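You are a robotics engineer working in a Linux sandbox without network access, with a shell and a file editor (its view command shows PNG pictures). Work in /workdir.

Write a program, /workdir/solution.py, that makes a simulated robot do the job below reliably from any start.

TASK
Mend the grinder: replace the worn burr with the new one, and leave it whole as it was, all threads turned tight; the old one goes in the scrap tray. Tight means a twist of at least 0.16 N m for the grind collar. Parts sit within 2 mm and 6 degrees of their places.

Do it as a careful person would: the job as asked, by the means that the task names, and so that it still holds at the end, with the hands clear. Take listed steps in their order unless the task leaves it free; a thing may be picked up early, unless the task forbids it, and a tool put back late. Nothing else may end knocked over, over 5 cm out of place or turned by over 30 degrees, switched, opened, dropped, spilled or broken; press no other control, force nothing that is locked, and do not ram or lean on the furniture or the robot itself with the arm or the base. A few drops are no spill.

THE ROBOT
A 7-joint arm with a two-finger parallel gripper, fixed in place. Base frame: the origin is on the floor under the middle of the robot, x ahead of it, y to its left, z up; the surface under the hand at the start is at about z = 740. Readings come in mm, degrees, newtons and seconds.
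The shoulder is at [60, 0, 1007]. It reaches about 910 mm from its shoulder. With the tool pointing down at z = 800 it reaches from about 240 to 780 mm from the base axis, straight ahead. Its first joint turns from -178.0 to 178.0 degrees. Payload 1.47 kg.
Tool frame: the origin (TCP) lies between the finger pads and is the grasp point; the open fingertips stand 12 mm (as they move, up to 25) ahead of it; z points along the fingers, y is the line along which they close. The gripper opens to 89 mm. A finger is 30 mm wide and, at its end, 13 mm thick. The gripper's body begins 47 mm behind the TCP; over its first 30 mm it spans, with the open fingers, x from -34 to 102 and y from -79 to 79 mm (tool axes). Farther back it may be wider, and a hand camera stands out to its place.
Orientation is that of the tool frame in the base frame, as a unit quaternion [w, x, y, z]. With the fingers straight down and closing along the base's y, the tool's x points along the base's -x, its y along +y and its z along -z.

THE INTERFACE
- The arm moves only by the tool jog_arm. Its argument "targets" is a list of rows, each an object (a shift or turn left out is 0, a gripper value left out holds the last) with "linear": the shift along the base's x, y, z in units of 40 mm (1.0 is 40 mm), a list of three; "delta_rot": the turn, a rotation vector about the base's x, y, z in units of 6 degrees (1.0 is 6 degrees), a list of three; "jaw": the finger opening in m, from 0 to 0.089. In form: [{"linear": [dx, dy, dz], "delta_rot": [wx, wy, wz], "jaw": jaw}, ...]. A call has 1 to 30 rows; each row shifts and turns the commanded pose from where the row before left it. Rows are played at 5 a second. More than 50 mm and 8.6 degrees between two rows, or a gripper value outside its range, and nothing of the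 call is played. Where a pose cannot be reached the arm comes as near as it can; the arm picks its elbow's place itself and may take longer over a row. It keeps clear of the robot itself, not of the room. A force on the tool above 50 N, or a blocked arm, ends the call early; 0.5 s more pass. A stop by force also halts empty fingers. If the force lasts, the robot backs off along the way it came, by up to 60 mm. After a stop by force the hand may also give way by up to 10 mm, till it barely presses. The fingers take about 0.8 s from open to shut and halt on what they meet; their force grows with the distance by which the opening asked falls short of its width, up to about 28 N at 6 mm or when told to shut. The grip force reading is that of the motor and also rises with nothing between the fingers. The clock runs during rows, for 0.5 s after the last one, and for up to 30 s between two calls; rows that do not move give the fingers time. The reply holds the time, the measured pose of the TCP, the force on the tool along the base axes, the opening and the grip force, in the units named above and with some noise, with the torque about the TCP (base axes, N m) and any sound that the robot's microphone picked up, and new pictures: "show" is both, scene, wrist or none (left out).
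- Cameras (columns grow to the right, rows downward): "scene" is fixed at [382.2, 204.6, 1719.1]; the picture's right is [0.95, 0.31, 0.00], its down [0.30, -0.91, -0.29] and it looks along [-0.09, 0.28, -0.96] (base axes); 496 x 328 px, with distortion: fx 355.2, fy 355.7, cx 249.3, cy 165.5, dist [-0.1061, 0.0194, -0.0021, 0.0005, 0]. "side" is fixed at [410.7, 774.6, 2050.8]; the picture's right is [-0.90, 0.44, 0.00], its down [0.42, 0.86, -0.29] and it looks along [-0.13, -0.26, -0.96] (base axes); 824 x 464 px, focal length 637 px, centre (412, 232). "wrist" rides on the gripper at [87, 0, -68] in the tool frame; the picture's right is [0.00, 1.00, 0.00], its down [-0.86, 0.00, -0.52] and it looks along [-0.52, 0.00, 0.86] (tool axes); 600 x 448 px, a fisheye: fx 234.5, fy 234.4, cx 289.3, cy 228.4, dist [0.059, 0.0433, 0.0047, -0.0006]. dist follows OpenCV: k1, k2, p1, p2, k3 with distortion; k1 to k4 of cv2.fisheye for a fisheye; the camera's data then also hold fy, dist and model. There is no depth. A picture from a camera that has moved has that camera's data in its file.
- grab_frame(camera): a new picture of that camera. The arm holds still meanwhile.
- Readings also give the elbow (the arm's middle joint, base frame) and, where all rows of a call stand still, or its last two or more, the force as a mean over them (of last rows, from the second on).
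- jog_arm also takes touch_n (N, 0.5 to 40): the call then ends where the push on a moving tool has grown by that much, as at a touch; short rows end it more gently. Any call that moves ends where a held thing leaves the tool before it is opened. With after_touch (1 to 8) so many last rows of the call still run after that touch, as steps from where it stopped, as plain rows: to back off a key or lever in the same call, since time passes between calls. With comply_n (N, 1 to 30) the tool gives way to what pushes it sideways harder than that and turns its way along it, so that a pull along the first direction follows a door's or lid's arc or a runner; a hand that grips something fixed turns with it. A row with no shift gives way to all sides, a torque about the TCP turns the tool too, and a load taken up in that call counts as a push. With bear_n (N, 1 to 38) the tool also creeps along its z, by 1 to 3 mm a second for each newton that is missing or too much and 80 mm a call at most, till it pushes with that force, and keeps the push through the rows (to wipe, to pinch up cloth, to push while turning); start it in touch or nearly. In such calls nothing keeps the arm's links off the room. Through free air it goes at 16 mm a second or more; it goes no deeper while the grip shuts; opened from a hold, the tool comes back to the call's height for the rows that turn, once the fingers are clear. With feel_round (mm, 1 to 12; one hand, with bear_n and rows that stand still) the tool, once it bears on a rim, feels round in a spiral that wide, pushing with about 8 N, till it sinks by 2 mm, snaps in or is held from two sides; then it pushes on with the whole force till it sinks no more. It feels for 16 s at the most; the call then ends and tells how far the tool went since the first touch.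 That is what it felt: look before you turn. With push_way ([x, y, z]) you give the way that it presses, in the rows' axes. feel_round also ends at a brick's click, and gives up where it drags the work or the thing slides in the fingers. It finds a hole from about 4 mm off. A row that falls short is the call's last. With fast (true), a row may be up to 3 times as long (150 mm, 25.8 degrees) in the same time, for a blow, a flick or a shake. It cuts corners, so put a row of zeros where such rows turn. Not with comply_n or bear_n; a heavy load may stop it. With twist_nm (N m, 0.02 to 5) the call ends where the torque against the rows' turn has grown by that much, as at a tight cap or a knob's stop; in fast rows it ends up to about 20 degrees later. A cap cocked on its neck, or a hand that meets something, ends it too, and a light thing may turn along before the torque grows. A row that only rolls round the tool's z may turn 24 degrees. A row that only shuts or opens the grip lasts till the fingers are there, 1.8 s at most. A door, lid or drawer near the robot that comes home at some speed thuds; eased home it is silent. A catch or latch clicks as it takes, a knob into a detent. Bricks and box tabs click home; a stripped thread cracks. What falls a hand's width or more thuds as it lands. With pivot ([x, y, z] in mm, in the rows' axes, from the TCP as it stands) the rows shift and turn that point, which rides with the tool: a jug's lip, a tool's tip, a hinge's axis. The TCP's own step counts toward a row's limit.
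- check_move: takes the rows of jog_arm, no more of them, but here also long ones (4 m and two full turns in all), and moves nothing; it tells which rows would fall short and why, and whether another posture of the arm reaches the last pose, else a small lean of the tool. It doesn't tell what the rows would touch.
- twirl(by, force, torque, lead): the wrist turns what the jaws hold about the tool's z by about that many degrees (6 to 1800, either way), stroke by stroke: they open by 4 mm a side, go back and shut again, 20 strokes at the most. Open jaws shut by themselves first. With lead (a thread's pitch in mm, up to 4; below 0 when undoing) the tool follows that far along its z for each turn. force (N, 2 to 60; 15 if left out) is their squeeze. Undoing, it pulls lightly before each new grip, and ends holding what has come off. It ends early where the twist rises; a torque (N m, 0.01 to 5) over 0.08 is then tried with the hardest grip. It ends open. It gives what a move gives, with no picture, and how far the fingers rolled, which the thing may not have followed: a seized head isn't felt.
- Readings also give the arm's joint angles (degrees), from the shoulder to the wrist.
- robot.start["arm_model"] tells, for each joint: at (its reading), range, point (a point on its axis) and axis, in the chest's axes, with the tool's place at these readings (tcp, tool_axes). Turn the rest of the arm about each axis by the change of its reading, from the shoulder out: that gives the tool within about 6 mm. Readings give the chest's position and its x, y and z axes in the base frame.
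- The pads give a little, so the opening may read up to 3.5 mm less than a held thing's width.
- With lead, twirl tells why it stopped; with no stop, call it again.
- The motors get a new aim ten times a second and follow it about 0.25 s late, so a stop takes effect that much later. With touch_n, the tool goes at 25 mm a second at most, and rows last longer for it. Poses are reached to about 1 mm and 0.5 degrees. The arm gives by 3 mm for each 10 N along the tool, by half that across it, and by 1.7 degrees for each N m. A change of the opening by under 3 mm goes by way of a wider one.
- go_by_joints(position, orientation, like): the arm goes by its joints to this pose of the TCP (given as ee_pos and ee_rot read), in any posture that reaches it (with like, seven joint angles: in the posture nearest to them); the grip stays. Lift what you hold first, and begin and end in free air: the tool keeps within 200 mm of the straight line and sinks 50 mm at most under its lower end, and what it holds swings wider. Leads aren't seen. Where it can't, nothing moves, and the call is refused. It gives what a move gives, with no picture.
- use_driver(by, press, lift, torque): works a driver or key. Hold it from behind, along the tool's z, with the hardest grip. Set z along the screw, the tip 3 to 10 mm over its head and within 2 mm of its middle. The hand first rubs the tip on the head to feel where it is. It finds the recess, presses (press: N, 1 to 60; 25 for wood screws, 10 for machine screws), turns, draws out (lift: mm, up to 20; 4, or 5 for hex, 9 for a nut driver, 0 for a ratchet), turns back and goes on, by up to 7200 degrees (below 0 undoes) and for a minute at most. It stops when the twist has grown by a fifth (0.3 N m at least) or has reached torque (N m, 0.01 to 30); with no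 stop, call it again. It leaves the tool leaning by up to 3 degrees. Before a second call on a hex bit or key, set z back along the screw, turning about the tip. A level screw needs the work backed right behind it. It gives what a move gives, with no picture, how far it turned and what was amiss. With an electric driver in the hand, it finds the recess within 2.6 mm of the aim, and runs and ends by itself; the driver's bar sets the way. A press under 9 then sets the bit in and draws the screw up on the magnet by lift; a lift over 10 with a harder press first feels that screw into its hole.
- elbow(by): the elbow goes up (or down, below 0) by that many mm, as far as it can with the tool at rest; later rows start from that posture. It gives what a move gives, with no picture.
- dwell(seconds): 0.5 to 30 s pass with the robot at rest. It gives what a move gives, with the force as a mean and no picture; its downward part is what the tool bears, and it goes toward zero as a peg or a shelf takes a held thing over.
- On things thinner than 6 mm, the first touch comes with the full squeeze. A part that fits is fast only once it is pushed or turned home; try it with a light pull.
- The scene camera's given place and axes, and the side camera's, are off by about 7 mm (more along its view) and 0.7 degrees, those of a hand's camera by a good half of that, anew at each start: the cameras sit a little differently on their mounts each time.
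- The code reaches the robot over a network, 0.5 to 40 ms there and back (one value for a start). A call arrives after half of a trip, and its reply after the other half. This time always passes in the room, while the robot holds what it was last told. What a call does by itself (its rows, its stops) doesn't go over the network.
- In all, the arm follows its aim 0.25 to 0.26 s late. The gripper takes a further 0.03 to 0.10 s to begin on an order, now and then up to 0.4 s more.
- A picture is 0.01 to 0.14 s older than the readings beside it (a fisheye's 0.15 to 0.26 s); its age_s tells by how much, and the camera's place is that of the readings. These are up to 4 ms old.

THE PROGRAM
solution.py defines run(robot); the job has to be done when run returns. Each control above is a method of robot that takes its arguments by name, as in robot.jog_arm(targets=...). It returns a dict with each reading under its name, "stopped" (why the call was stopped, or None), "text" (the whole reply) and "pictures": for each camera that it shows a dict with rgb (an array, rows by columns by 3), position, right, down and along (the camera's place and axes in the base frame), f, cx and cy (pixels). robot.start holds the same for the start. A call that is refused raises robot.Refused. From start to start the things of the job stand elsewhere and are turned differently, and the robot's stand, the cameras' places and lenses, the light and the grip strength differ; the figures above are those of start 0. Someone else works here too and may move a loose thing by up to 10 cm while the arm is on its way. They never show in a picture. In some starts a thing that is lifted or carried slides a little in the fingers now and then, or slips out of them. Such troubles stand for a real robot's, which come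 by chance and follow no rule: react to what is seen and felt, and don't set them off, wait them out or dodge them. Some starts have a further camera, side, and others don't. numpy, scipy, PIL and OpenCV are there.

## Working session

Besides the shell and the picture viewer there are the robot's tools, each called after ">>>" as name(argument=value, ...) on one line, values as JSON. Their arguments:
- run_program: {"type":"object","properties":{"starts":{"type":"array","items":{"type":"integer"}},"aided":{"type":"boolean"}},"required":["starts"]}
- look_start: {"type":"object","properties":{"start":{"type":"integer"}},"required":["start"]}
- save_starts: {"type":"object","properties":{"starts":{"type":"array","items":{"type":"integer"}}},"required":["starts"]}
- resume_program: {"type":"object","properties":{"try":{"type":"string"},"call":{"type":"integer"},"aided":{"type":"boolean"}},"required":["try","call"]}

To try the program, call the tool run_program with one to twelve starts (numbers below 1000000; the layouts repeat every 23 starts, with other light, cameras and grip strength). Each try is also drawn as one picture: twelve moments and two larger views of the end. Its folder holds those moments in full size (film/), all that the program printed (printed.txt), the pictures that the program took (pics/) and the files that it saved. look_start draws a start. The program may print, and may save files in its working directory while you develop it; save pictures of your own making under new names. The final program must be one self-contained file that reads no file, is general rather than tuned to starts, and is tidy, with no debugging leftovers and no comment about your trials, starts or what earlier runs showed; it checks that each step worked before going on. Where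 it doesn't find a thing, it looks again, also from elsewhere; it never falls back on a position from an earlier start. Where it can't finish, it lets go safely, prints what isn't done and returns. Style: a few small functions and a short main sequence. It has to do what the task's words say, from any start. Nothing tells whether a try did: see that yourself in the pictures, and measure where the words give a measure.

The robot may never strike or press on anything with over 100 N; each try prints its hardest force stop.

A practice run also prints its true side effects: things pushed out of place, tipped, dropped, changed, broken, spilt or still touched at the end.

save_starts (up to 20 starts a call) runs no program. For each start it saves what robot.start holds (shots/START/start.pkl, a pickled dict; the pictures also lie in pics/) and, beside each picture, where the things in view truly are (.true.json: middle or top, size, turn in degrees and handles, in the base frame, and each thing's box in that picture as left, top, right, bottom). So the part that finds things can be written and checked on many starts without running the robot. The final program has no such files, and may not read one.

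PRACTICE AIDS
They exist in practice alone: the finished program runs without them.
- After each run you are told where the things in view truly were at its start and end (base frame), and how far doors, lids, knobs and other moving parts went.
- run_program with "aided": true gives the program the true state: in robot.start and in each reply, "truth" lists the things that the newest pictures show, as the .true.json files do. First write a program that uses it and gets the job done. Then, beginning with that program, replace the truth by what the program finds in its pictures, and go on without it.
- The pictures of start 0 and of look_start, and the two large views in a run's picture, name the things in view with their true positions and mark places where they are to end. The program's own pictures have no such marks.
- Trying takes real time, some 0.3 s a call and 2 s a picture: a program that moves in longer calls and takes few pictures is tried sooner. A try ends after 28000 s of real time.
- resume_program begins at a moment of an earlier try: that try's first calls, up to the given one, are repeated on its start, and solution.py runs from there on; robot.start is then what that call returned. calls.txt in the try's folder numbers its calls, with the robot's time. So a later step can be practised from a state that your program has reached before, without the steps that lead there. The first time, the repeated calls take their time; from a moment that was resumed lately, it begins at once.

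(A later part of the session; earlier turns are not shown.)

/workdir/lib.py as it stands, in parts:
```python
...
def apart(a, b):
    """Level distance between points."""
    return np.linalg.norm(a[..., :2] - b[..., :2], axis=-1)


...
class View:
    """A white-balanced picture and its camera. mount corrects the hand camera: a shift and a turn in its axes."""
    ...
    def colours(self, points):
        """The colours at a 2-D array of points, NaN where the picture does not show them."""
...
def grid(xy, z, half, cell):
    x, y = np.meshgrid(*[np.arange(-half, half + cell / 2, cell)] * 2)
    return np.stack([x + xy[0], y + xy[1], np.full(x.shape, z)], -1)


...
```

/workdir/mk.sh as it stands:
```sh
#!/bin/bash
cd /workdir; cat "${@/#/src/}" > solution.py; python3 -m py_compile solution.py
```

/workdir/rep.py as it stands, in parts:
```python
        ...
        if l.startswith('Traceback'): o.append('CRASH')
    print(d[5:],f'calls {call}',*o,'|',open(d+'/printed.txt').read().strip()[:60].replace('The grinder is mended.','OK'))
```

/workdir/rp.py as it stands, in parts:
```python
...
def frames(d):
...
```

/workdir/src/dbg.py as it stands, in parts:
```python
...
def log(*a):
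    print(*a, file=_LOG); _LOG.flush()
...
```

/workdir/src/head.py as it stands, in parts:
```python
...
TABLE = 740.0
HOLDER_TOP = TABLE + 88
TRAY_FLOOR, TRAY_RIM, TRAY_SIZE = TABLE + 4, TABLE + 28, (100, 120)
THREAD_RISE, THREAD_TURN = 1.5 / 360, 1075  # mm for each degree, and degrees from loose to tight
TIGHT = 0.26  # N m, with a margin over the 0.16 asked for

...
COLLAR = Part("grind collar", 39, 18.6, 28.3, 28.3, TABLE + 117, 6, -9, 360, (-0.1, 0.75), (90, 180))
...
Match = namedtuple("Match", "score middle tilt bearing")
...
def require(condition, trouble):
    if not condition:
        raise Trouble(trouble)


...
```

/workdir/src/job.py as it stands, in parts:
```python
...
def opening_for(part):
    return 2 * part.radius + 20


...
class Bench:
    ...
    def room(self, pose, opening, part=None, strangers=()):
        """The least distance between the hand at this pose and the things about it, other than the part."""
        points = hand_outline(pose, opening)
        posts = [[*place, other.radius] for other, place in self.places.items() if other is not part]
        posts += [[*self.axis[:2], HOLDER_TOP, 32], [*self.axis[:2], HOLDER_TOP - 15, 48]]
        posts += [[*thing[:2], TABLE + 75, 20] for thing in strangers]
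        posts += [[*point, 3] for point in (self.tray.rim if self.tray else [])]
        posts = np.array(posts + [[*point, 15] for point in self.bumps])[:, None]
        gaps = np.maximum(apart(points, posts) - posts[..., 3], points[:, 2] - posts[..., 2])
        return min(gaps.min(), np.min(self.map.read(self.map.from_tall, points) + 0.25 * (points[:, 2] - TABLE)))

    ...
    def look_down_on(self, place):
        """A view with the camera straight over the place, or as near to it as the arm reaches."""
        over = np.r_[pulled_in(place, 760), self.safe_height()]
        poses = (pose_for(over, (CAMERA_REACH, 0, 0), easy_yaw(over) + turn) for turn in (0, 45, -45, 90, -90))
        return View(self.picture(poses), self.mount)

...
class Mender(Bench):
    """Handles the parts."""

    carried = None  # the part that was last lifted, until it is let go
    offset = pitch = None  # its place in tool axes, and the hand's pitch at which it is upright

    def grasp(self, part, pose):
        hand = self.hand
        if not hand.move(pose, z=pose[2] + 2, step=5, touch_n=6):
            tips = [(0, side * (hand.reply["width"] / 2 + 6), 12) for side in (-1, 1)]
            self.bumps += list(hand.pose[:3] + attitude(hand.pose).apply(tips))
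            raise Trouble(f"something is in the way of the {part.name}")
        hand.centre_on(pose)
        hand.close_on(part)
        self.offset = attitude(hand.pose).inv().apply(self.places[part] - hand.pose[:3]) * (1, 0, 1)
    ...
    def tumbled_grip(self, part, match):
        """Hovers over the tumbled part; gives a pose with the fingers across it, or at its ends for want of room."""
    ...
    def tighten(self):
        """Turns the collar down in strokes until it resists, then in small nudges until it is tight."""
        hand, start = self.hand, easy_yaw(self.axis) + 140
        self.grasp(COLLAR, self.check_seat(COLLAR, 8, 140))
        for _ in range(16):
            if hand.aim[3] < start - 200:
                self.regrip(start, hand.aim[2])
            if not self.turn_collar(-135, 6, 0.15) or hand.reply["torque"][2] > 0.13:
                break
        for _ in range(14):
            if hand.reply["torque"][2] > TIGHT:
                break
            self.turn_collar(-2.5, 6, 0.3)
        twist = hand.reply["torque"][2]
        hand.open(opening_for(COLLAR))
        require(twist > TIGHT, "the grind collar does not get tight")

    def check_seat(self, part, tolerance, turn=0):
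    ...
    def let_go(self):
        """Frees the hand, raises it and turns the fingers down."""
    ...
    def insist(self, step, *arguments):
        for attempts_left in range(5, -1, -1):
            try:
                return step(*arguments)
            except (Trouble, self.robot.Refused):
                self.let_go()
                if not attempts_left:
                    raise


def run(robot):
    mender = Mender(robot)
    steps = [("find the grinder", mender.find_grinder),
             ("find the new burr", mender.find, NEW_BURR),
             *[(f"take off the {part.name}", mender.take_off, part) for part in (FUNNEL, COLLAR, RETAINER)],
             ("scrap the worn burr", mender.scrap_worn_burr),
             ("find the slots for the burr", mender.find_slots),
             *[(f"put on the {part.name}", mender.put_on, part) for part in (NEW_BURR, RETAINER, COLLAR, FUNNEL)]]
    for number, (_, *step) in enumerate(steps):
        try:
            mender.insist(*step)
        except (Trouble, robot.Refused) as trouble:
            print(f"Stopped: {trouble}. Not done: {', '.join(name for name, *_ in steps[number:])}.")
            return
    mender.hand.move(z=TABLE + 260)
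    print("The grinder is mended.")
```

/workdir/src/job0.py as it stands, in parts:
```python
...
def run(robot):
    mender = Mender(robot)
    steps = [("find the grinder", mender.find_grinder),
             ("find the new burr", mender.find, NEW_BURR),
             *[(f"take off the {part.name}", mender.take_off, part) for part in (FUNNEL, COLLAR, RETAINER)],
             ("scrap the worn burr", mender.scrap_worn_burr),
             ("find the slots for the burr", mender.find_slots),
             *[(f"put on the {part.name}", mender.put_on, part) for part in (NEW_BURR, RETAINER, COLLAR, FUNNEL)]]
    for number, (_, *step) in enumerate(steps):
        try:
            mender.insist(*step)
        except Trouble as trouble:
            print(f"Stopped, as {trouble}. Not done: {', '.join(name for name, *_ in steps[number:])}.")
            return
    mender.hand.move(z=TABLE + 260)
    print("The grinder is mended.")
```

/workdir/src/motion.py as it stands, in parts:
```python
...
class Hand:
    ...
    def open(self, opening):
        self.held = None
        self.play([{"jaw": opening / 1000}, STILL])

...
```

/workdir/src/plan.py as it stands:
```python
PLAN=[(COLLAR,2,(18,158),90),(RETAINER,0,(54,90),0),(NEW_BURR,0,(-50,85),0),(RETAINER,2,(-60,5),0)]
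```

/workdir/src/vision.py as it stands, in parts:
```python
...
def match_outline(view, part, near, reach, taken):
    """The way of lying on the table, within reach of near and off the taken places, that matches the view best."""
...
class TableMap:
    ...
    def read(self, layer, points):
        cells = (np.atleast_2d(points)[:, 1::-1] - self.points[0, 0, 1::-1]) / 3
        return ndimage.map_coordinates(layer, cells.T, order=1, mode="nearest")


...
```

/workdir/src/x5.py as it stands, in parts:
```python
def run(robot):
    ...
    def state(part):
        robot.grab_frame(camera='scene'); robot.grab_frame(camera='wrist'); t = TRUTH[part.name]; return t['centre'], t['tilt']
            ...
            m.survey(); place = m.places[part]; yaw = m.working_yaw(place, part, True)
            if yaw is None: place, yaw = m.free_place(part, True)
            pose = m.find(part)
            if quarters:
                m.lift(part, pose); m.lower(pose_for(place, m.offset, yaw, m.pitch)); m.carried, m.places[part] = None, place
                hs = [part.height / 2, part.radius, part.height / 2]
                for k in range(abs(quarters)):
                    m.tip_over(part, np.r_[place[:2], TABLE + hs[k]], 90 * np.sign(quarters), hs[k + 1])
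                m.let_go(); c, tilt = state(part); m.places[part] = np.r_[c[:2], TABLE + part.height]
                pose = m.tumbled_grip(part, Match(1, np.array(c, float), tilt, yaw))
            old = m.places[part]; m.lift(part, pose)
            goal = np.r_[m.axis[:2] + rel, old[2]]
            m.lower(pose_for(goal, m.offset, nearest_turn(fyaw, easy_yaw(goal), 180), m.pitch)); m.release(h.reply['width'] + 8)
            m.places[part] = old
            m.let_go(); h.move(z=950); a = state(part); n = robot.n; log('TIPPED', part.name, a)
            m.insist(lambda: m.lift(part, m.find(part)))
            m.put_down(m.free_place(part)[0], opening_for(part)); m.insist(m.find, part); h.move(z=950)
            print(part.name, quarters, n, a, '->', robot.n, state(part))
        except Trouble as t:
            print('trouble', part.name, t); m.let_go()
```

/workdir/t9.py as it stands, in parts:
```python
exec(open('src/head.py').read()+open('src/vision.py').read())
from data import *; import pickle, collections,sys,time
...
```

View /workdir/runs/032_start109/film.png

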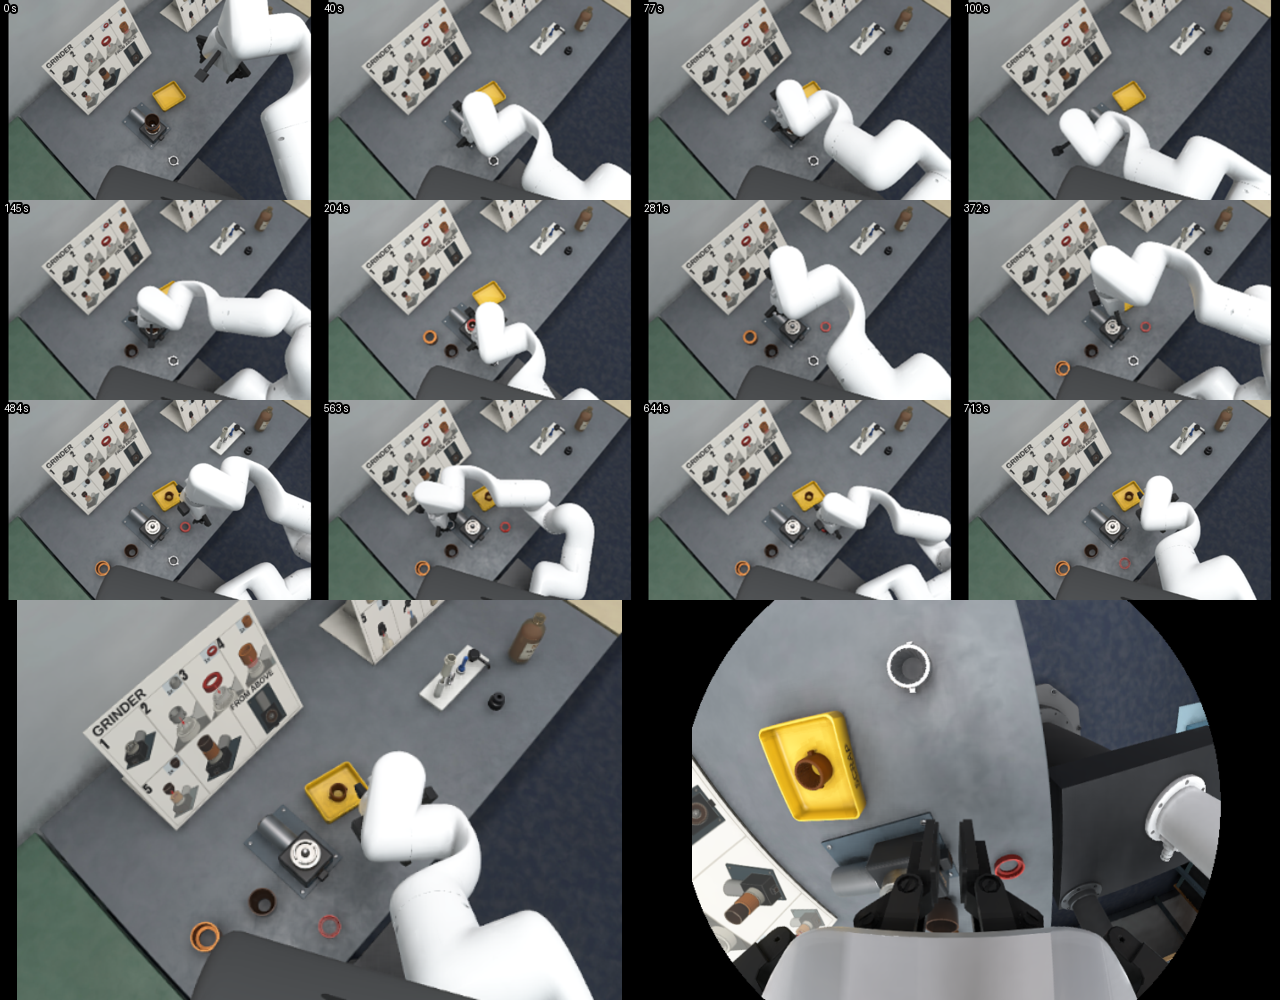

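```bash
cd /workdir; for s in 109 92; do grep -B1 "something is in the way" runs/032_start$s/log.txt | grep jog_arm | cut -c1-150; done; cat > t31.py <<'EOF'
from rp import *
import lib as S, cv2
F,mount,axis=frames('runs/032_start92'); ks=sorted(F); tiles=[]
best=sorted(ks,key=lambda n: S.apart(S.View(F[n],mount).origin, axis+[0,80,0]) if n>380 and n<640 else 999)[:1]+[ks[1],ks[2]]
for n in best:
    v=S.View(F[n],mount)
    im=np.nan_to_num(v.colours(S.grid(axis+[0,50,0],775,110,0.4)))[::-1].clip(0,255).astype(np.uint8).copy()
    for y in range(0,141,20): cv2.putText(im,str(y),(500,int(275-(y-50)/.4)),0,0.4,(255,255,0)); cv2.line(im,(480,int(275-(y-50)/.4)),(495,int(275-(y-50)/.4)),(255,255,0))
    for x in range(-60,61,20): cv2.line(im,(int(275+x/.4),20),(int(275+x/.4),35),(255,255,0))
    cv2.putText(im,f'{n} {(v.origin-axis*[1,1,0]).round()}',(5,15),0,0.5,(255,255,0)); tiles.append(im)
cv2.imwrite('v/a.png',np.hstack(tiles)[...,::-1])
EOF
python3 t31.py
```

```text
#497 jog_arm n=8 {'touch_n': 6} t=565.7 p=[69.5, 516.8, 811.2] a=[-60.4, -8.1, -0.0] j7=14.1 F=[0.6, -0.9, 1.3] T=[0.01, -0.03, -0.01] w=56.7 stopped 
#426 jog_arm n=8 {'touch_n': 6} t=491.2 p=[274.4, 618.8, 809.8] a=[-90.2, -0.0, -0.2] j7=-13.1 F=[1.1, -0.5, 0.9] T=[-0.04, 0.06, 0.05] w=65.6 stopped
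#441 jog_arm n=8 {'touch_n': 6} t=506.9 p=[274.8, 619.4, 801.7] a=[-149.7, 0.1, 0.0] j7=43.2 F=[2.4, 0.6, -0.2] T=[0.04, -0.07, -0.07] w=64.3 stopped 
#580 jog_arm n=8 {'touch_n': 6} t=651.2 p=[170.4, 615.6, 807.2] a=[-30.1, -0.0, 0.4] j7=-55.2 F=[-1.9, -0.3, 0.4] T=[0.03, 0.01, 0.02] w=56.7 stopped 
#595 jog_arm n=8 {'touch_n': 6} t=668.4 p=[169.1, 615.3, 804.9] a=[-150.5, -0.1, 0.1] j7=57.1 F=[-2.5, -1.4, 1.4] T=[-0.08, 0.04, -0.12] w=57.2 stoppe
#610 jog_arm n=8 {'touch_n': 6} t=684.4 p=[170.1, 616.1, 811.3] a=[-89.9, -0.1, -0.1] j7=0.7 F=[-1.1, -1.2, 1.1] T=[-0.03, -0.04, -0.04] w=56.7 stoppe
```

View /workdir/v/a.png

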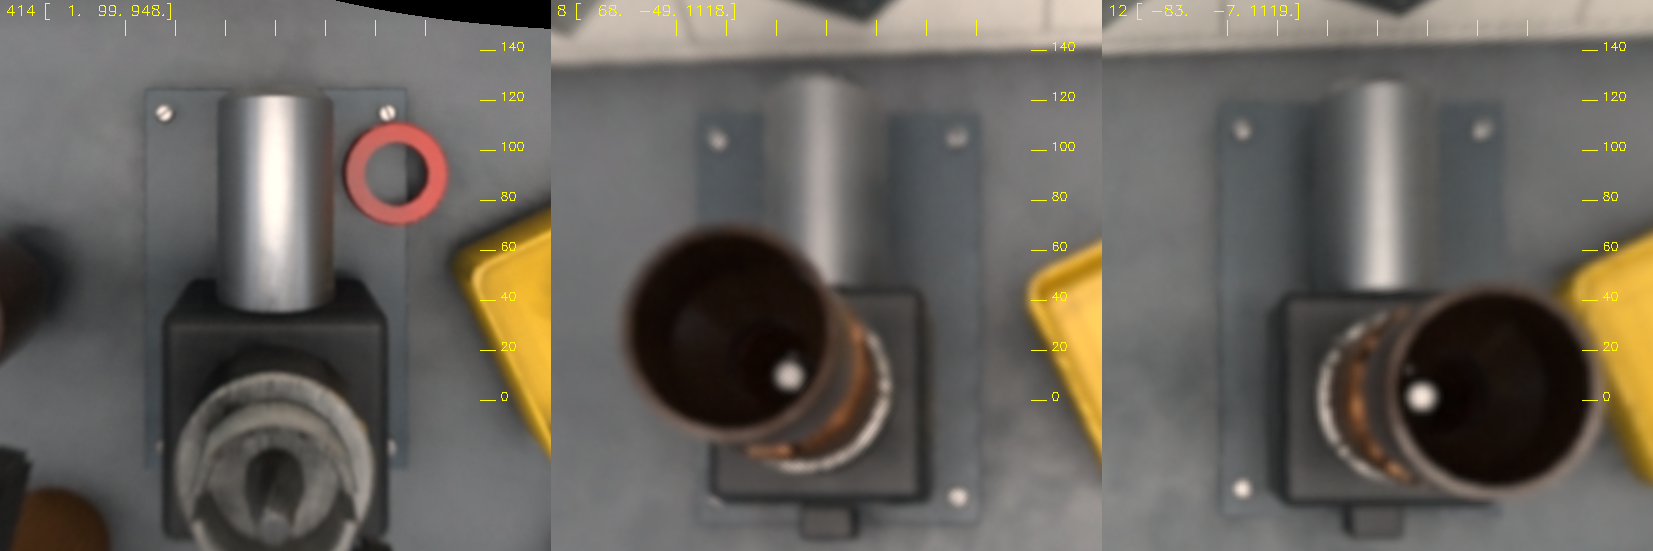

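```bash
cd /workdir; python3 - <<'EOF'
p='src/job.py'; s=open(p).read()
def rep(a,b):
    global s
    assert s.count(a)==1,(a,s.count(a)); s=s.replace(a,b)
rep("""        posts += [[*self.axis[:2], HOLDER_TOP, 32], [*self.axis[:2], HOLDER_TOP - 15, 48]]
""","""        posts += [[*self.axis[:2] + (0, behind), TABLE + height, radius] for behind, height, radius in GRINDER_BODY]
""")
open(p,'w').write(s)
p='src/head.py'; s=open(p).read()
rep("""HOLDER_TOP = TABLE + 88
""","""HOLDER_TOP = TABLE + 88
# The holder, the housing and the motor as round posts: how far behind the burr's axis, height and radius.
GRINDER_BODY = (0, 88, 32), (0, 73, 48), (65, 54, 24), (100, 54, 26)
""")
open(p,'w').write(s)
p='src/x5.py'; s=open(p).read()
rep("""m.let_go(); c, tilt = state(part); m.places[part] = np.r_[c[:2], TABLE + part.height]
                pose = m.tumbled_grip(part, Match(1, np.array(c, float), tilt, yaw))""","""m.let_go(); match = match_outline(m.look_down_on(place), part, place, 50, []); m.places[part] = np.r_[match.middle[:2], TABLE + part.height]
                log('== tumbled harness', match)
                pose = m.tumbled_grip(part, match)""")
rep("a = state(part)","a = goal")
rep("robot.n, state(part))","robot.n, m.places[part])")
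open(p,'w').write(s)
EOF
echo 'PLAN=[(COLLAR,2,(18,158),90),(NEW_BURR,0,(-50,85),0),(RETAINER,2,(-68,10),0),(FUNNEL,1,(-92,70),0)]' > src/plan.py; ./mk.sh head.py vision.py motion.py job.py x5.py plan.py ins.py dbg.py
```

```text
(no output)
```

>>> run_program(starts=[109,96,90], aided=true)

```text
start 109: the program ran to its end; ended at 1521 s after 1249 calls; force stops 0; side effects: none; picture: runs/033_start109/film.png
truly, at the start (base frame, mm): new burr middle [84.0, 282.0, 752.0], turned -79.0 degrees; burr retainer middle [120.0, 430.0, 838.0], turned 0.0 degrees; bean funnel middle [120.0, 430.0, 873.0], turned 0.0 degrees; grind collar middle [120.0, 430.0, 837.0], turned 0.0 degrees; worn burr middle [120.0, 430.0, 828.0], turned 0.0 degrees; scrap tray top [283.0, 485.0, 744.0], turned -14.0 degrees; scrap tray middle [283.0, 485.0, 754.0], turned -14.0 degrees
truly, at the end (base frame, mm): new burr middle [337.0, 340.0, 752.0], turned 3.0 degrees; burr retainer middle [210.0, 322.0, 745.0], turned 14.0 degrees; bean funnel middle [-25.0, 412.0, 766.0], turned 110.0 degrees; grind collar middle [-24.0, 537.0, 759.0], turned 27.0 degrees; worn burr middle [283.0, 485.0, 756.0], turned -17.0 degrees; scrap tray top [283.0, 485.0, 744.0], turned -14.0 degrees; scrap tray middle [283.0, 485.0, 754.0], turned -14.0 degrees; grinder leaflet middle [185.0, 790.0, 873.0], turned 2.0 degrees
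grind collar 2 351 [138.2 588.  779. ] -> 555 [-24.2 537.5 779. ]
new burr 0 599 [ 70.2 515.  764. ] -> 663 [337.2 340.5 764. ]
burr retainer 2 748 [ 52.2 440.  751. ] -> 988 [210.4 322.4 751. ]
bean funnel 1 1067 [ 28.2 500.  792. ] -> 1249 [-24.7 412.3 792. ]

start 96: the program ran to its end; ended at 1527 s after 1255 calls; force stops 0; side effects: none; picture: runs/033_start96/film.png
truly, at the start (base frame, mm): new burr middle [79.0, 500.0, 752.0], turned 54.0 degrees; bean funnel middle [170.0, 530.0, 873.0], turned 0.0 degrees; grind collar middle [170.0, 530.0, 837.0], turned 0.0 degrees; worn burr middle [170.0, 530.0, 828.0], turned 0.0 degrees; scrap tray top [438.0, 511.0, 744.0], turned -142.0 degrees
truly, at the end (base frame, mm): new burr middle [242.0, 422.0, 752.0], turned 45.0 degrees; burr retainer middle [26.0, 458.0, 745.0], turned -4.0 degrees; bean funnel middle [315.0, 638.0, 766.0], turned 46.0 degrees; grind collar middle [8.0, 566.0, 759.0], turned -17.0 degrees; worn burr middle [437.0, 511.0, 756.0], turned 20.0 degrees; scrap tray top [438.0, 511.0, 744.0], turned -142.0 degrees; scrap tray middle [438.0, 511.0, 754.0], turned -142.0 degrees; grinder leaflet middle [106.0, 857.0, 873.0], turned -9.0 degrees; pump barrel middle [692.0, 580.0, 825.0], turned 0.0 degrees
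grind collar 2 333 [188.2 687.8 779. ] -> 528 [  8.  565.9 779. ]
new burr 0 579 [120.2 614.8 764. ] -> 653 [242.2 421.8 764. ]
burr retainer 2 740 [102.2 539.8 751. ] -> 988 [ 25.9 457.4 751. ]
bean funnel 1 1060 [ 78.2 599.8 792. ] -> 1255 [315.1 638.  792. ]

start 90: the program ran to its end; ended at 1439 s after 1180 calls; force stops 0; side effects: none; picture: runs/033_start90/film.png
truly, at the start (base frame, mm): new burr middle [186.0, 433.0, 752.0], turned -128.0 degrees; bean funnel middle [170.0, 530.0, 873.0], turned 0.0 degrees; grind collar middle [170.0, 530.0, 837.0], turned 0.0 degrees; worn burr middle [170.0, 530.0, 828.0], turned 0.0 degrees; scrap tray top [437.0, 601.0, 744.0], turned -138.0 degrees
truly, at the end (base frame, mm): new burr middle [237.0, 398.0, 752.0], turned -128.0 degrees; burr retainer middle [296.0, 640.0, 745.0], turned -179.0 degrees; bean funnel middle [-10.0, 530.0, 766.0], turned 89.0 degrees; grind collar middle [296.0, 513.0, 759.0], turned -104.0 degrees; worn burr middle [436.0, 601.0, 756.0], turned 25.0 degrees; scrap tray top [437.0, 601.0, 744.0], turned -138.0 degrees; grinder leaflet middle [245.0, 883.0, 873.0], turned 7.0 degrees
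grind collar 2 332 [188.1 688.1 779. ] -> 532 [296.2 513.4 779. ]
trouble new burr the fingers missed the new burr
burr retainer 2 653 [102.1 540.1 751. ] -> 900 [296.2 639.6 751. ]
bean funnel 1 981 [ 78.1 600.1 792. ] -> 1180 [-10.1 530.  792. ]
```

```bash
cd /workdir; for s in 109 96 90; do echo --- $s; awk '/^#/{c=substr($1,2)+0} /^(!!)|leant on|hardest press/{print c, $0}' runs/033_start$s/log.txt | cut -c1-170; done; python3 - <<'EOF'
p='src/job.py'; s=open(p).read()
def rep(a,b):
    global s
    assert s.count(a)==1,(a,s.count(a)); s=s.replace(a,b)
rep("""            except (Trouble, self.robot.Refused):
                self.let_go()
                if not attempts_left:
                    raise
""","""            except (Trouble, self.robot.Refused) as trouble:
                self.let_go()
                if not attempts_left:
                    raise
                print(f"Trying again, as {trouble}.")
""")
rep("""        twist = hand.reply["torque"][2]
        hand.open(opening_for(COLLAR))
        require(twist > TIGHT, "the grind collar does not get tight")
""","""        self.twist = hand.reply["torque"][2]
        hand.open(opening_for(COLLAR))
        require(self.twist > TIGHT, "the grind collar does not get tight")
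""")
rep("""and the hand's pitch at which it is upright
""","""and the hand's pitch at which it is upright
    twist = 0.0  # what the grind collar was tightened with
""")
rep("""print(f"Stopped: {trouble}.""","""print(f"Stopped, as {trouble}.""")
rep("""    print("The grinder is mended.")""","""    print(f"The grinder is mended, with its grind collar tightened to {mender.twist:.2f} N m.")""")
open(p,'w').write(s)
EOF
sed -i "s/replace('The grinder is mended.','OK')/split(chr(10))[-1][:30]/; s/strip()\[:60\]/strip()/" rep.py; ./mk.sh head.py vision.py motion.py job.py ins.py dbg.py
```

```text
--- 109
--- 96
--- 90
566 !! TROUBLE in lift new burr : the fingers missed the new burr
```

>>> run_program(starts=[23,25,27,28,30,31,34,35,38,39,41,45], aided=true)

```text
start 23: the program ran to its end; ended at 587 s after 519 calls; force stops 0; side effects: none; picture: runs/034_start23/film.png
truly, at the start (base frame, mm): new burr middle [371.0, 433.0, 752.0], turned -114.0 degrees; bean funnel middle [220.0, 530.0, 873.0], turned 0.0 degrees; grind collar middle [220.0, 530.0, 837.0], turned 0.0 degrees; worn burr middle [220.0, 530.0, 828.0], turned 0.0 degrees; scrap tray top [375.0, 561.0, 744.0], turned 26.0 degrees; valve coil middle [-372.0, 418.0, 758.0], turned 20.0 degrees
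truly, at the end (base frame, mm): new burr middle [220.0, 530.0, 828.0], turned 179.0 degrees; burr retainer middle [220.0, 530.0, 838.0], turned 0.0 degrees; bean funnel middle [220.0, 530.0, 873.0], turned 0.0 degrees; grind collar middle [220.0, 530.0, 838.0], turned -1.0 degrees; worn burr middle [375.0, 560.0, 756.0], turned 18.0 degrees; scrap tray top [375.0, 561.0, 744.0], turned 26.0 degrees; scrap tray middle [375.0, 561.0, 754.0], turned 26.0 degrees; grinder leaflet middle [257.0, 782.0, 873.0], turned 2.0 degrees
The grinder is mended, with its grind collar tightened to 0.31 N m.

start 25: the program ran to its end; ended at 583 s after 503 calls; force stops 0; side effects: none; picture: runs/034_start25/film.png
truly, at the start (base frame, mm): new burr middle [183.0, 313.0, 752.0], turned 35.0 degrees; bean funnel middle [220.0, 430.0, 873.0], turned 0.0 degrees; grind collar middle [220.0, 430.0, 837.0], turned 0.0 degrees; worn burr middle [220.0, 430.0, 828.0], turned 0.0 degrees; scrap tray top [424.0, 437.0, 744.0], turned -23.0 degrees
truly, at the end (base frame, mm): new burr middle [220.0, 430.0, 828.0], turned -179.0 degrees; burr retainer middle [221.0, 430.0, 838.0], turned 1.0 degrees; bean funnel middle [221.0, 430.0, 873.0], turned 0.0 degrees; grind collar middle [220.0, 430.0, 838.0], turned -1.0 degrees; worn burr middle [424.0, 437.0, 756.0], turned -19.0 degrees; scrap tray top [424.0, 437.0, 744.0], turned -23.0 degrees; scrap tray middle [424.0, 437.0, 754.0], turned -23.0 degrees; grinder leaflet middle [192.0, 750.0, 873.0], turned -19.0 degrees
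The grinder is mended, with its grind collar tightened to 0.28 N m.

start 27: the program ran to its end; ended at 1573 s after 1360 calls; force stops 1, the hardest at 50 N; side effects: none; picture: runs/034_start27/film.png
truly, at the start (base frame, mm): new burr middle [79.0, 500.0, 752.0], turned 54.0 degrees; bean funnel middle [170.0, 530.0, 873.0], turned 0.0 degrees; grind collar middle [170.0, 530.0, 837.0], turned 0.0 degrees; worn burr middle [170.0, 530.0, 828.0], turned 0.0 degrees; scrap tray top [438.0, 511.0, 744.0], turned -142.0 degrees
truly, at the end (base frame, mm): new burr middle [171.0, 530.0, 828.0], turned 0.0 degrees; burr retainer middle [211.0, 405.0, 745.0], turned -91.0 degrees; bean funnel middle [170.0, 530.0, 873.0], turned -1.0 degrees; grind collar middle [170.0, 530.0, 838.0], turned 40.0 degrees; worn burr middle [438.0, 511.0, 756.0], turned 20.0 degrees; scrap tray top [438.0, 511.0, 744.0], turned -142.0 degrees; scrap tray middle [438.0, 511.0, 754.0], turned -142.0 degrees; grinder leaflet middle [105.0, 862.0, 873.0], turned -8.0 degrees
Trying again, as the grind collar does not sit right.
Trying again, as the grind collar does not sit right.
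Trying again, as the grind collar slipped out of the fingers.
Trying again, as the grind collar slipped out of the fingers.
The grinder is mended, with its grind collar tightened to 0.27 N m.

start 28: the program ran to its end; ended at 545 s after 461 calls; force stops 0; side effects: none; picture: runs/034_start28/film.png
truly, at the start (base frame, mm): new burr middle [383.0, 282.0, 752.0], turned -105.0 degrees; bean funnel middle [220.0, 430.0, 873.0], turned 0.0 degrees; grind collar middle [220.0, 430.0, 837.0], turned 0.0 degrees; worn burr middle [220.0, 430.0, 828.0], turned 0.0 degrees; scrap tray top [446.0, 475.0, 744.0], turned -29.0 degrees
truly, at the end (base frame, mm): new burr middle [220.0, 430.0, 828.0], turned 1.0 degrees; burr retainer middle [220.0, 431.0, 838.0], turned -1.0 degrees; bean funnel middle [220.0, 429.0, 873.0], turned 2.0 degrees; grind collar middle [220.0, 430.0, 838.0], turned 2.0 degrees; worn burr middle [447.0, 475.0, 756.0], turned -18.0 degrees; scrap tray top [446.0, 475.0, 744.0], turned -29.0 degrees; scrap tray middle [446.0, 475.0, 754.0], turned -29.0 degrees; grinder leaflet middle [276.0, 730.0, 873.0], turned 2.0 degrees
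The grinder is mended, with its grind collar tightened to 0.27 N m.

start 30: the program ran to its end; ended at 597 s after 515 calls; force stops 0; side effects: none; picture: runs/034_start30/film.png
truly, at the start (base frame, mm): new burr middle [553.0, 450.0, 752.0], turned 13.0 degrees; bean funnel middle [270.0, 430.0, 873.0], turned 0.0 degrees; grind collar middle [270.0, 430.0, 837.0], turned 0.0 degrees; worn burr middle [270.0, 430.0, 828.0], turned 0.0 degrees; scrap tray top [446.0, 313.0, 744.0], turned -65.0 degrees; scrap tray middle [446.0, 313.0, 754.0], turned -65.0 degrees; grinder leaflet middle [183.0, 745.0, 873.0], turned -11.0 degrees
truly, at the end (base frame, mm): new burr middle [270.0, 431.0, 828.0], turned 0.0 degrees; burr retainer middle [270.0, 431.0, 838.0], turned -1.0 degrees; bean funnel middle [270.0, 430.0, 873.0], turned -1.0 degrees; grind collar middle [270.0, 430.0, 838.0], turned 1.0 degrees; worn burr middle [447.0, 313.0, 756.0], turned -25.0 degrees; scrap tray top [446.0, 313.0, 744.0], turned -65.0 degrees; scrap tray middle [446.0, 313.0, 754.0], turned -65.0 degrees; grinder leaflet middle [183.0, 745.0, 873.0], turned -11.0 degrees
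Trying again, as the fingers missed the new burr.
The grinder is mended, with its grind collar tightened to 0.31 N m.

start 31: the program ran to its end; ended at 579 s after 501 calls; force stops 0; side effects: none; picture: runs/034_start31/film.png
truly, at the start (base frame, mm): new burr middle [371.0, 290.0, 752.0], turned 36.0 degrees; bean funnel middle [220.0, 430.0, 873.0], turned 0.0 degrees; grind collar middle [220.0, 430.0, 837.0], turned 0.0 degrees; worn burr middle [220.0, 430.0, 828.0], turned 0.0 degrees; scrap tray top [436.0, 497.0, 744.0], turned 7.0 degrees; scrap tray middle [436.0, 497.0, 754.0], turned 7.0 degrees; grinder leaflet middle [259.0, 699.0, 873.0], turned -7.0 degrees
truly, at the end (base frame, mm): new burr middle [220.0, 430.0, 828.0], turned 0.0 degrees; burr retainer middle [220.0, 430.0, 838.0], turned 1.0 degrees; bean funnel middle [220.0, 430.0, 873.0], turned 2.0 degrees; grind collar middle [220.0, 430.0, 838.0], turned 2.0 degrees; worn burr middle [436.0, 498.0, 756.0], turned 43.0 degrees; scrap tray top [436.0, 497.0, 744.0], turned 7.0 degrees; grinder leaflet middle [259.0, 699.0, 873.0], turned -7.0 degrees; scrap tray middle [436.0, 497.0, 754.0], turned 7.0 degrees
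The grinder is mended, with its grind collar tightened to 0.28 N m.

start 34: the program ran to its end; ended at 550 s after 478 calls; force stops 0; side effects: none; picture: runs/034_start34/film.png
truly, at the start (base frame, mm): new burr middle [225.0, 383.0, 752.0], turned 51.0 degrees; bean funnel middle [120.0, 480.0, 873.0], turned 0.0 degrees; grind collar middle [120.0, 480.0, 837.0], turned 0.0 degrees; worn burr middle [120.0, 480.0, 828.0], turned 0.0 degrees; scrap tray top [295.0, 570.0, 744.0], turned 156.0 degrees
truly, at the end (base frame, mm): new burr middle [121.0, 480.0, 828.0], turned 0.0 degrees; burr retainer middle [120.0, 480.0, 838.0], turned 0.0 degrees; bean funnel middle [121.0, 480.0, 873.0], turned 1.0 degrees; grind collar middle [120.0, 480.0, 838.0], turned 1.0 degrees; worn burr middle [295.0, 570.0, 756.0], turned -15.0 degrees; scrap tray top [295.0, 570.0, 744.0], turned 156.0 degrees; scrap tray middle [295.0, 570.0, 754.0], turned 156.0 degrees; grinder leaflet middle [207.0, 808.0, 873.0], turned -3.0 degrees
The grinder is mended, with its grind collar tightened to 0.28 N m.

start 35: the program ran to its end; ended at 569 s after 492 calls; force stops 0; side effects: none; picture: runs/034_start35/film.png
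truly, at the start (base frame, mm): new burr middle [303.0, 376.0, 752.0], turned 118.0 degrees; bean funnel middle [170.0, 480.0, 873.0], turned 0.0 degrees; grind collar middle [170.0, 480.0, 837.0], turned 0.0 degrees; worn burr middle [170.0, 480.0, 828.0], turned 0.0 degrees; scrap tray top [368.0, 534.0, 744.0], turned -5.0 degrees
truly, at the end (base frame, mm): new burr middle [170.0, 481.0, 828.0], turned 180.0 degrees; burr retainer middle [170.0, 481.0, 838.0], turned 0.0 degrees; bean funnel middle [170.0, 481.0, 873.0], turned 0.0 degrees; grind collar middle [170.0, 480.0, 838.0], turned 2.0 degrees; worn burr middle [368.0, 534.0, 756.0], turned -17.0 degrees; scrap tray top [368.0, 534.0, 744.0], turned -5.0 degrees; scrap tray middle [368.0, 534.0, 754.0], turned -5.0 degrees; grinder leaflet middle [164.0, 805.0, 873.0], turned -1.0 degrees
Trying again, as something is in the way of the grind collar.
The grinder is mended, with its grind collar tightened to 0.27 N m.

start 38: the program ran to its end; ended at 530 s after 444 calls; force stops 0; side effects: none; picture: runs/034_start38/film.png
truly, at the start (base frame, mm): new burr middle [401.0, 575.0, 752.0], turned -135.0 degrees; burr retainer middle [70.0, 530.0, 838.0], turned 0.0 degrees; bean funnel middle [70.0, 530.0, 873.0], turned 0.0 degrees; grind collar middle [70.0, 530.0, 837.0], turned 0.0 degrees; worn burr middle [70.0, 530.0, 828.0], turned 0.0 degrees; scrap tray top [249.0, 558.0, 744.0], turned 28.0 degrees
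truly, at the end (base frame, mm): new burr middle [70.0, 531.0, 828.0], turned 179.0 degrees; burr retainer middle [70.0, 530.0, 838.0], turned -1.0 degrees; bean funnel middle [70.0, 530.0, 873.0], turned 0.0 degrees; grind collar middle [70.0, 530.0, 838.0], turned 1.0 degrees; worn burr middle [249.0, 557.0, 756.0], turned -4.0 degrees; scrap tray top [249.0, 558.0, 744.0], turned 28.0 degrees; scrap tray middle [249.0, 558.0, 754.0], turned 28.0 degrees; grinder leaflet middle [111.0, 899.0, 873.0], turned 2.0 degrees
The grinder is mended, with its grind collar tightened to 0.29 N m.

start 39: the program ran to its end; ended at 614 s after 579 calls; force stops 0; side effects: none; picture: runs/034_start39/film.png
truly, at the start (base frame, mm): new burr middle [250.0, 311.0, 752.0], turned 53.0 degrees; bean funnel middle [170.0, 430.0, 873.0], turned 0.0 degrees; grind collar middle [170.0, 430.0, 837.0], turned 0.0 degrees; worn burr middle [170.0, 430.0, 828.0], turned 0.0 degrees; scrap tray top [337.0, 509.0, 744.0], turned -18.0 degrees
truly, at the end (base frame, mm): new burr middle [170.0, 430.0, 828.0], turned 0.0 degrees; burr retainer middle [171.0, 430.0, 838.0], turned 1.0 degrees; bean funnel middle [171.0, 430.0, 873.0], turned 0.0 degrees; grind collar middle [170.0, 430.0, 838.0], turned 2.0 degrees; worn burr middle [337.0, 509.0, 756.0], turned -14.0 degrees; scrap tray top [337.0, 510.0, 744.0], turned -18.0 degrees; scrap tray middle [337.0, 510.0, 754.0], turned -18.0 degrees; grinder leaflet middle [80.0, 736.0, 873.0], turned 3.0 degrees
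The grinder is mended, with its grind collar tightened to 0.27 N m.

start 41: the program ran to its end; ended at 571 s after 540 calls; force stops 0; side effects: none; picture: runs/034_start41/film.png
truly, at the start (base frame, mm): new burr middle [396.0, 640.0, 752.0], turned -17.0 degrees; bean funnel middle [220.0, 580.0, 873.0], turned 0.0 degrees; grind collar middle [220.0, 580.0, 837.0], turned 0.0 degrees; worn burr middle [220.0, 580.0, 828.0], turned 0.0 degrees; scrap tray top [250.0, 462.0, 744.0], turned -83.0 degrees
truly, at the end (base frame, mm): new burr middle [221.0, 580.0, 828.0], turned 1.0 degrees; bean funnel middle [221.0, 580.0, 873.0], turned 7.0 degrees; grind collar middle [220.0, 580.0, 838.0], turned 6.0 degrees; worn burr middle [249.0, 461.0, 756.0], turned -67.0 degrees; scrap tray top [250.0, 462.0, 744.0], turned -83.0 degrees; scrap tray middle [250.0, 462.0, 754.0], turned -83.0 degrees; grinder leaflet middle [334.0, 882.0, 873.0], turned 17.0 degrees
The grinder is mended, with its grind collar tightened to 0.30 N m.

start 45: the program ran to its end; ended at 531 s after 441 calls; force stops 0; side effects: none; picture: runs/034_start45/film.png
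truly, at the start (base frame, mm): new burr middle [427.0, 416.0, 752.0], turned -80.0 degrees; bean funnel middle [220.0, 530.0, 873.0], turned 0.0 degrees; grind collar middle [220.0, 530.0, 837.0], turned 0.0 degrees; worn burr middle [220.0, 530.0, 828.0], turned 0.0 degrees; scrap tray top [403.0, 541.0, 744.0], turned 26.0 degrees
truly, at the end (base frame, mm): new burr middle [221.0, 531.0, 828.0], turned 0.0 degrees; burr retainer middle [220.0, 531.0, 838.0], turned 6.0 degrees; bean funnel middle [220.0, 530.0, 873.0], turned 1.0 degrees; grind collar middle [220.0, 530.0, 838.0], turned -2.0 degrees; worn burr middle [403.0, 542.0, 756.0], turned 14.0 degrees; scrap tray top [403.0, 541.0, 744.0], turned 26.0 degrees; scrap tray middle [403.0, 541.0, 754.0], turned 26.0 degrees; grinder leaflet middle [360.0, 803.0, 873.0], turned -8.0 degrees
The grinder is mended, with its grind collar tightened to 0.28 N m.
```

```bash
cd /workdir; python3 rep.py 034 | cut -c1-260; python3 t30.py 034 | head -4; awk '/^#/{c=substr($1,2)+0} c>280 && /^(== (tumbled|found|twist|blocked)|!!|>> (tip|set_up|lift|put_on|tight|unscr|insert))|heard|leant|hardest/{print c, $0}' runs/034_start27/log.txt | cut -c1-190
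```

```text
034_start23 calls 519 ax[0.2 0.  0. ] nocross@184 sv184 twist 0.31 | The grinder is mended, with it
034_start25 calls 503 ax[ 0.2 -0.1  0. ] twist 0.28 | The grinder is mended, with it
034_start27 calls 1360 ax[0. 0. 0.] sv382 sv454 tumbled grind collar 0.95 [162.2 715.5 759.5] 180 0 true [163.0, 716.0, 759.0] 180@497 
     !!556 tighten  : grind collar does not sit right err collar[  1.2  -6.3 -13.2]@613 
     !!613 tighten  : grind collar does not sit right err collar[  1.2  -6.  -16.8]@626 FORCE@637 
     !!637 unscrew  : grind collar slipped out of fingers nocross@654 sv654 nocross@741 sv741 tumbled grind collar 0.81 [412.2 612.2 768.3] 90 90 true [412.0, 612.0, 769.0] 90@785 sv819 sv888 tumbled grind collar 0.94 [ 10.2 548.6 759.5] 180 0 true [10.0, 549.
     !!986 insert  : grind collar slipped out of fingers sv1003 nocross@1121 nocross@1127 sv1132 tumbled grind collar 0.94 [-101.5  623.7  759.5] 180 0 true [-101.0, 624.0, 759.0] 180@1176 reach@1211 twist 0.27 | The grinder is mended, with it
034_start28 calls 461 ax[ 0.2 -0.1  0. ] blocked collar 5.4@346 blocked collar 5.2@350 blocked collar 5.4@359 twist 0.27 | The grinder is mended, with it
034_start30 calls 515 ax[ 0.1 -0.   0. ] 
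     !!305 lift new burr : fingers missed new burr twist 0.31 | The grinder is mended, with it
034_start31 calls 501 ax[0.2 0.  0. ] nocross@111 sv111 twist 0.28 | The grinder is mended, with it
034_start34 calls 478 ax[0.3 0.1 0. ] twist 0.28 | The grinder is mended, with it
034_start35 calls 492 ax[0.1 0.1 0. ] 
     !!355 lift grind collar : something is in way of grind collar twist 0.27 | The grinder is mended, with it
034_start38 calls 444 ax[ 0.3 -0.1  0. ] twist 0.29 | The grinder is mended, with it
034_start39 calls 579 ax[ 0.2 -0.1  0. ] nocross@67 twist 0.27 | The grinder is mended, with it
034_start41 calls 540 ax[ 0.2 -0.   0. ] twist 0.3 | The grinder is mended, with it
034_start45 calls 441 ax[ 0.1 -0.1  0. ] twist 0.28 | The grinder is mended, with it
new burr 12 mean [0.1 0.2] sd [0.5 0.4] |true| [0.4 0.4 0.5 0.5 0.6 0.7 0.7 0.7 0.8 1.3] |seen| [0.3 0.4 0.5 0.5 0.5 0.6 0.6 0.7 1.  1.3] release mean [-0.  -0.3] sd [0.7 1.2] corr 0.55
burr retainer 12 mean [0.3 0.3] sd [0.3 0.6] |true| [0.3 0.4 0.4 0.6 0.6 0.8 0.9 1.  1.3 1.4] |seen| [0.3 0.3 0.4 0.4 0.5 0.6 0.9 1.1 1.3 1.3] release mean [0.2 0.1] sd [0.2 0.5] corr 0.75
grind collar 12 mean [ 0.1 -0. ] sd [0.1 0.2] |true| [0.1 0.1 0.1 0.1 0.2 0.2 0.2 0.3 0.4 0.4] |seen| [0.1 0.2 0.2 0.2 0.2 0.2 0.2 0.2 0.3 0.3] release mean [ 0.2 -0.4] sd [0.2 0.2] corr 0.36
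bean funnel 12 mean [ 0.2 -0.1] sd [0.6 0.4] |true| [0.4 0.4 0.4 0.5 0.5 0.7 0.8 0.9 1.3 1.3] |seen| [0.4 0.5 0.5 0.5 0.7 0.7 0.7 0.7 1.1 1.3] release mean [ 0.2 -0. ] sd [0.4 0.5] corr 0.58
296 == found new burr [168.7 529.9 840. ] err (array([-0.3, -0.1,  0. ]), 'yaw', 1.0, 'tilt', 0, 'call', 296) facing 26.3 pose [-101.6    0. ]
296 >> put_on burr retainer 
311 == found burr retainer [-27.5 529.6 751. ] err (array([-0.5, -0.4,  0. ]), 'yaw', 0.0, 'tilt', 0, 'call', 311) facing 0.0 pose [-101.7    0. ]
311 >> lift burr retainer 
317 >> insert  burr retainer
348 == found burr retainer [170.2 530.3 844. ] err (array([ 0.2, -0.7,  0. ]), 'yaw', 0.0, 'tilt', 0, 'call', 348) facing 0.0 pose [-101.7    0. ]
348 >> put_on grind collar 
362 == found grind collar [ 43.4 602.4 779. ] err (array([0.4, 0.4, 0. ]), 'yaw', 11.0, 'tilt', 0, 'call', 362) facing 1090.1 pose [-76.7   0. ]
362 >> lift grind collar 
366 >> insert  grind collar
377 >> tighten  
497 == tumbled grind collar 0.95 [162.2 715.5 759.5] 180 0 true [163.0, 716.0, 759.0] 180
497 >> set_upright grind collar 
514 >> lift grind collar 
528 >> tip_over grind collar 
535 >> tip_over grind collar 
556 == found grind collar [  7.2 548.9 779. ] err (array([ 0.2, -0.1,  0. ]), 'yaw', 154.0, 'tilt', 0, 'call', 556) facing 1299.9 pose [-226.8    0. ]
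556 !! TROUBLE in tighten  : the grind collar does not sit right
559 >> put_on grind collar 
574 == found grind collar [  7.2 549.  779. ] err (array([0.2, 0. , 0. ]), 'yaw', 154.0, 'tilt', 0, 'call', 574) facing 1299.9 pose [-226.8    0. ]
574 >> lift grind collar 
582 >> insert  grind collar
594 >> tighten  
613 == found grind collar [172.2 520.7 872.8] err (array([  1.2,  -6.3, -13.2]), 'yaw', -66.0, 'tilt', 20, 'call', 613) facing 1435.1 pose [37.8  0. ]
613 !! TROUBLE in tighten  : the grind collar does not sit right
616 >> put_on grind collar 
626 == found grind collar [172.2 521.  869.2] err (array([  1.2,  -6. , -16.8]), 'yaw', -66.0, 'tilt', 20, 'call', 626) facing 1435.1 pose [-242.2    0. ]
626 >> lift grind collar 
631 >> unscrew  
637 !! TROUBLE in unscrew  : the grind collar slipped out of the fingers
640 >> put_on grind collar 
785 == tumbled grind collar 0.81 [412.2 612.2 768.3] 90 90 true [412.0, 612.0, 769.0] 90
785 >> set_upright grind collar 
796 >> lift grind collar 
805 >> tip_over grind collar 
931 == tumbled grind collar 0.94 [ 10.2 548.6 759.5] 180 0 true [10.0, 549.0, 759.0] 180
931 >> set_upright grind collar 
938 >> lift grind collar 
947 >> tip_over grind collar 
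954 >> tip_over grind collar 
975 == found grind collar [  9.  548.8 779. ] err (array([ 0. , -0.2,  0. ]), 'yaw', 150.0, 'tilt', 0, 'call', 975) facing 1805.1 pose [-96.6   0. ]
975 >> lift grind collar 
984 >> insert  grind collar
986 !! TROUBLE in insert  : the grind collar slipped out of the fingers
990 >> put_on grind collar 
1176 == tumbled grind collar 0.94 [-101.5  623.7  759.5] 180 0 true [-101.0, 624.0, 759.0] 180
1176 >> set_upright grind collar 
1187 >> lift grind collar 
1198 >> tip_over grind collar 
1205 >> tip_over grind collar 
1230 == found grind collar [ 11.1 549.8 779. ] err (array([ 0.1, -0.2,  0. ]), 'yaw', 38.0, 'tilt', 0, 'call', 1230) facing 1796.0 pose [-105.7    0. ]
1230 >> lift grind collar 
1234 >> insert  grind collar
1247 >> tighten  
1258 == found grind collar [170.  530.3 861.5] err (array([ 0. ,  0.3, -0.5]), 'yaw', 37.0, 'tilt', 0, 'call', 1258) facing 1794.8 pose [38.3  0. ]
1299 == twist 0.27
1311 == found grind collar [169.9 530.1 857. ] err (array([-0.1,  0.1,  0. ]), 'yaw', 40.0, 'tilt', 0, 'call', 1311) facing 717.7 pose [-101.7    0. ]
1311 >> put_on bean funnel 
1327 == found bean funnel [317.6 531.6 792. ] err (array([-0.4, -0.4,  0. ]), 'yaw', -62.0, 'tilt', 0, 'call', 1327) facing -60.1 pose [-206.9    0. ]
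1327 >> lift bean funnel 
1333 >> insert  bean funnel
1359 == found bean funnel [170.2 529.6 899. ] err (array([ 0.2, -0.4,  0. ]), 'yaw', -1.0, 'tilt', 0, 'call', 1359) facing 0.0 pose [-101.8    0. ]
```

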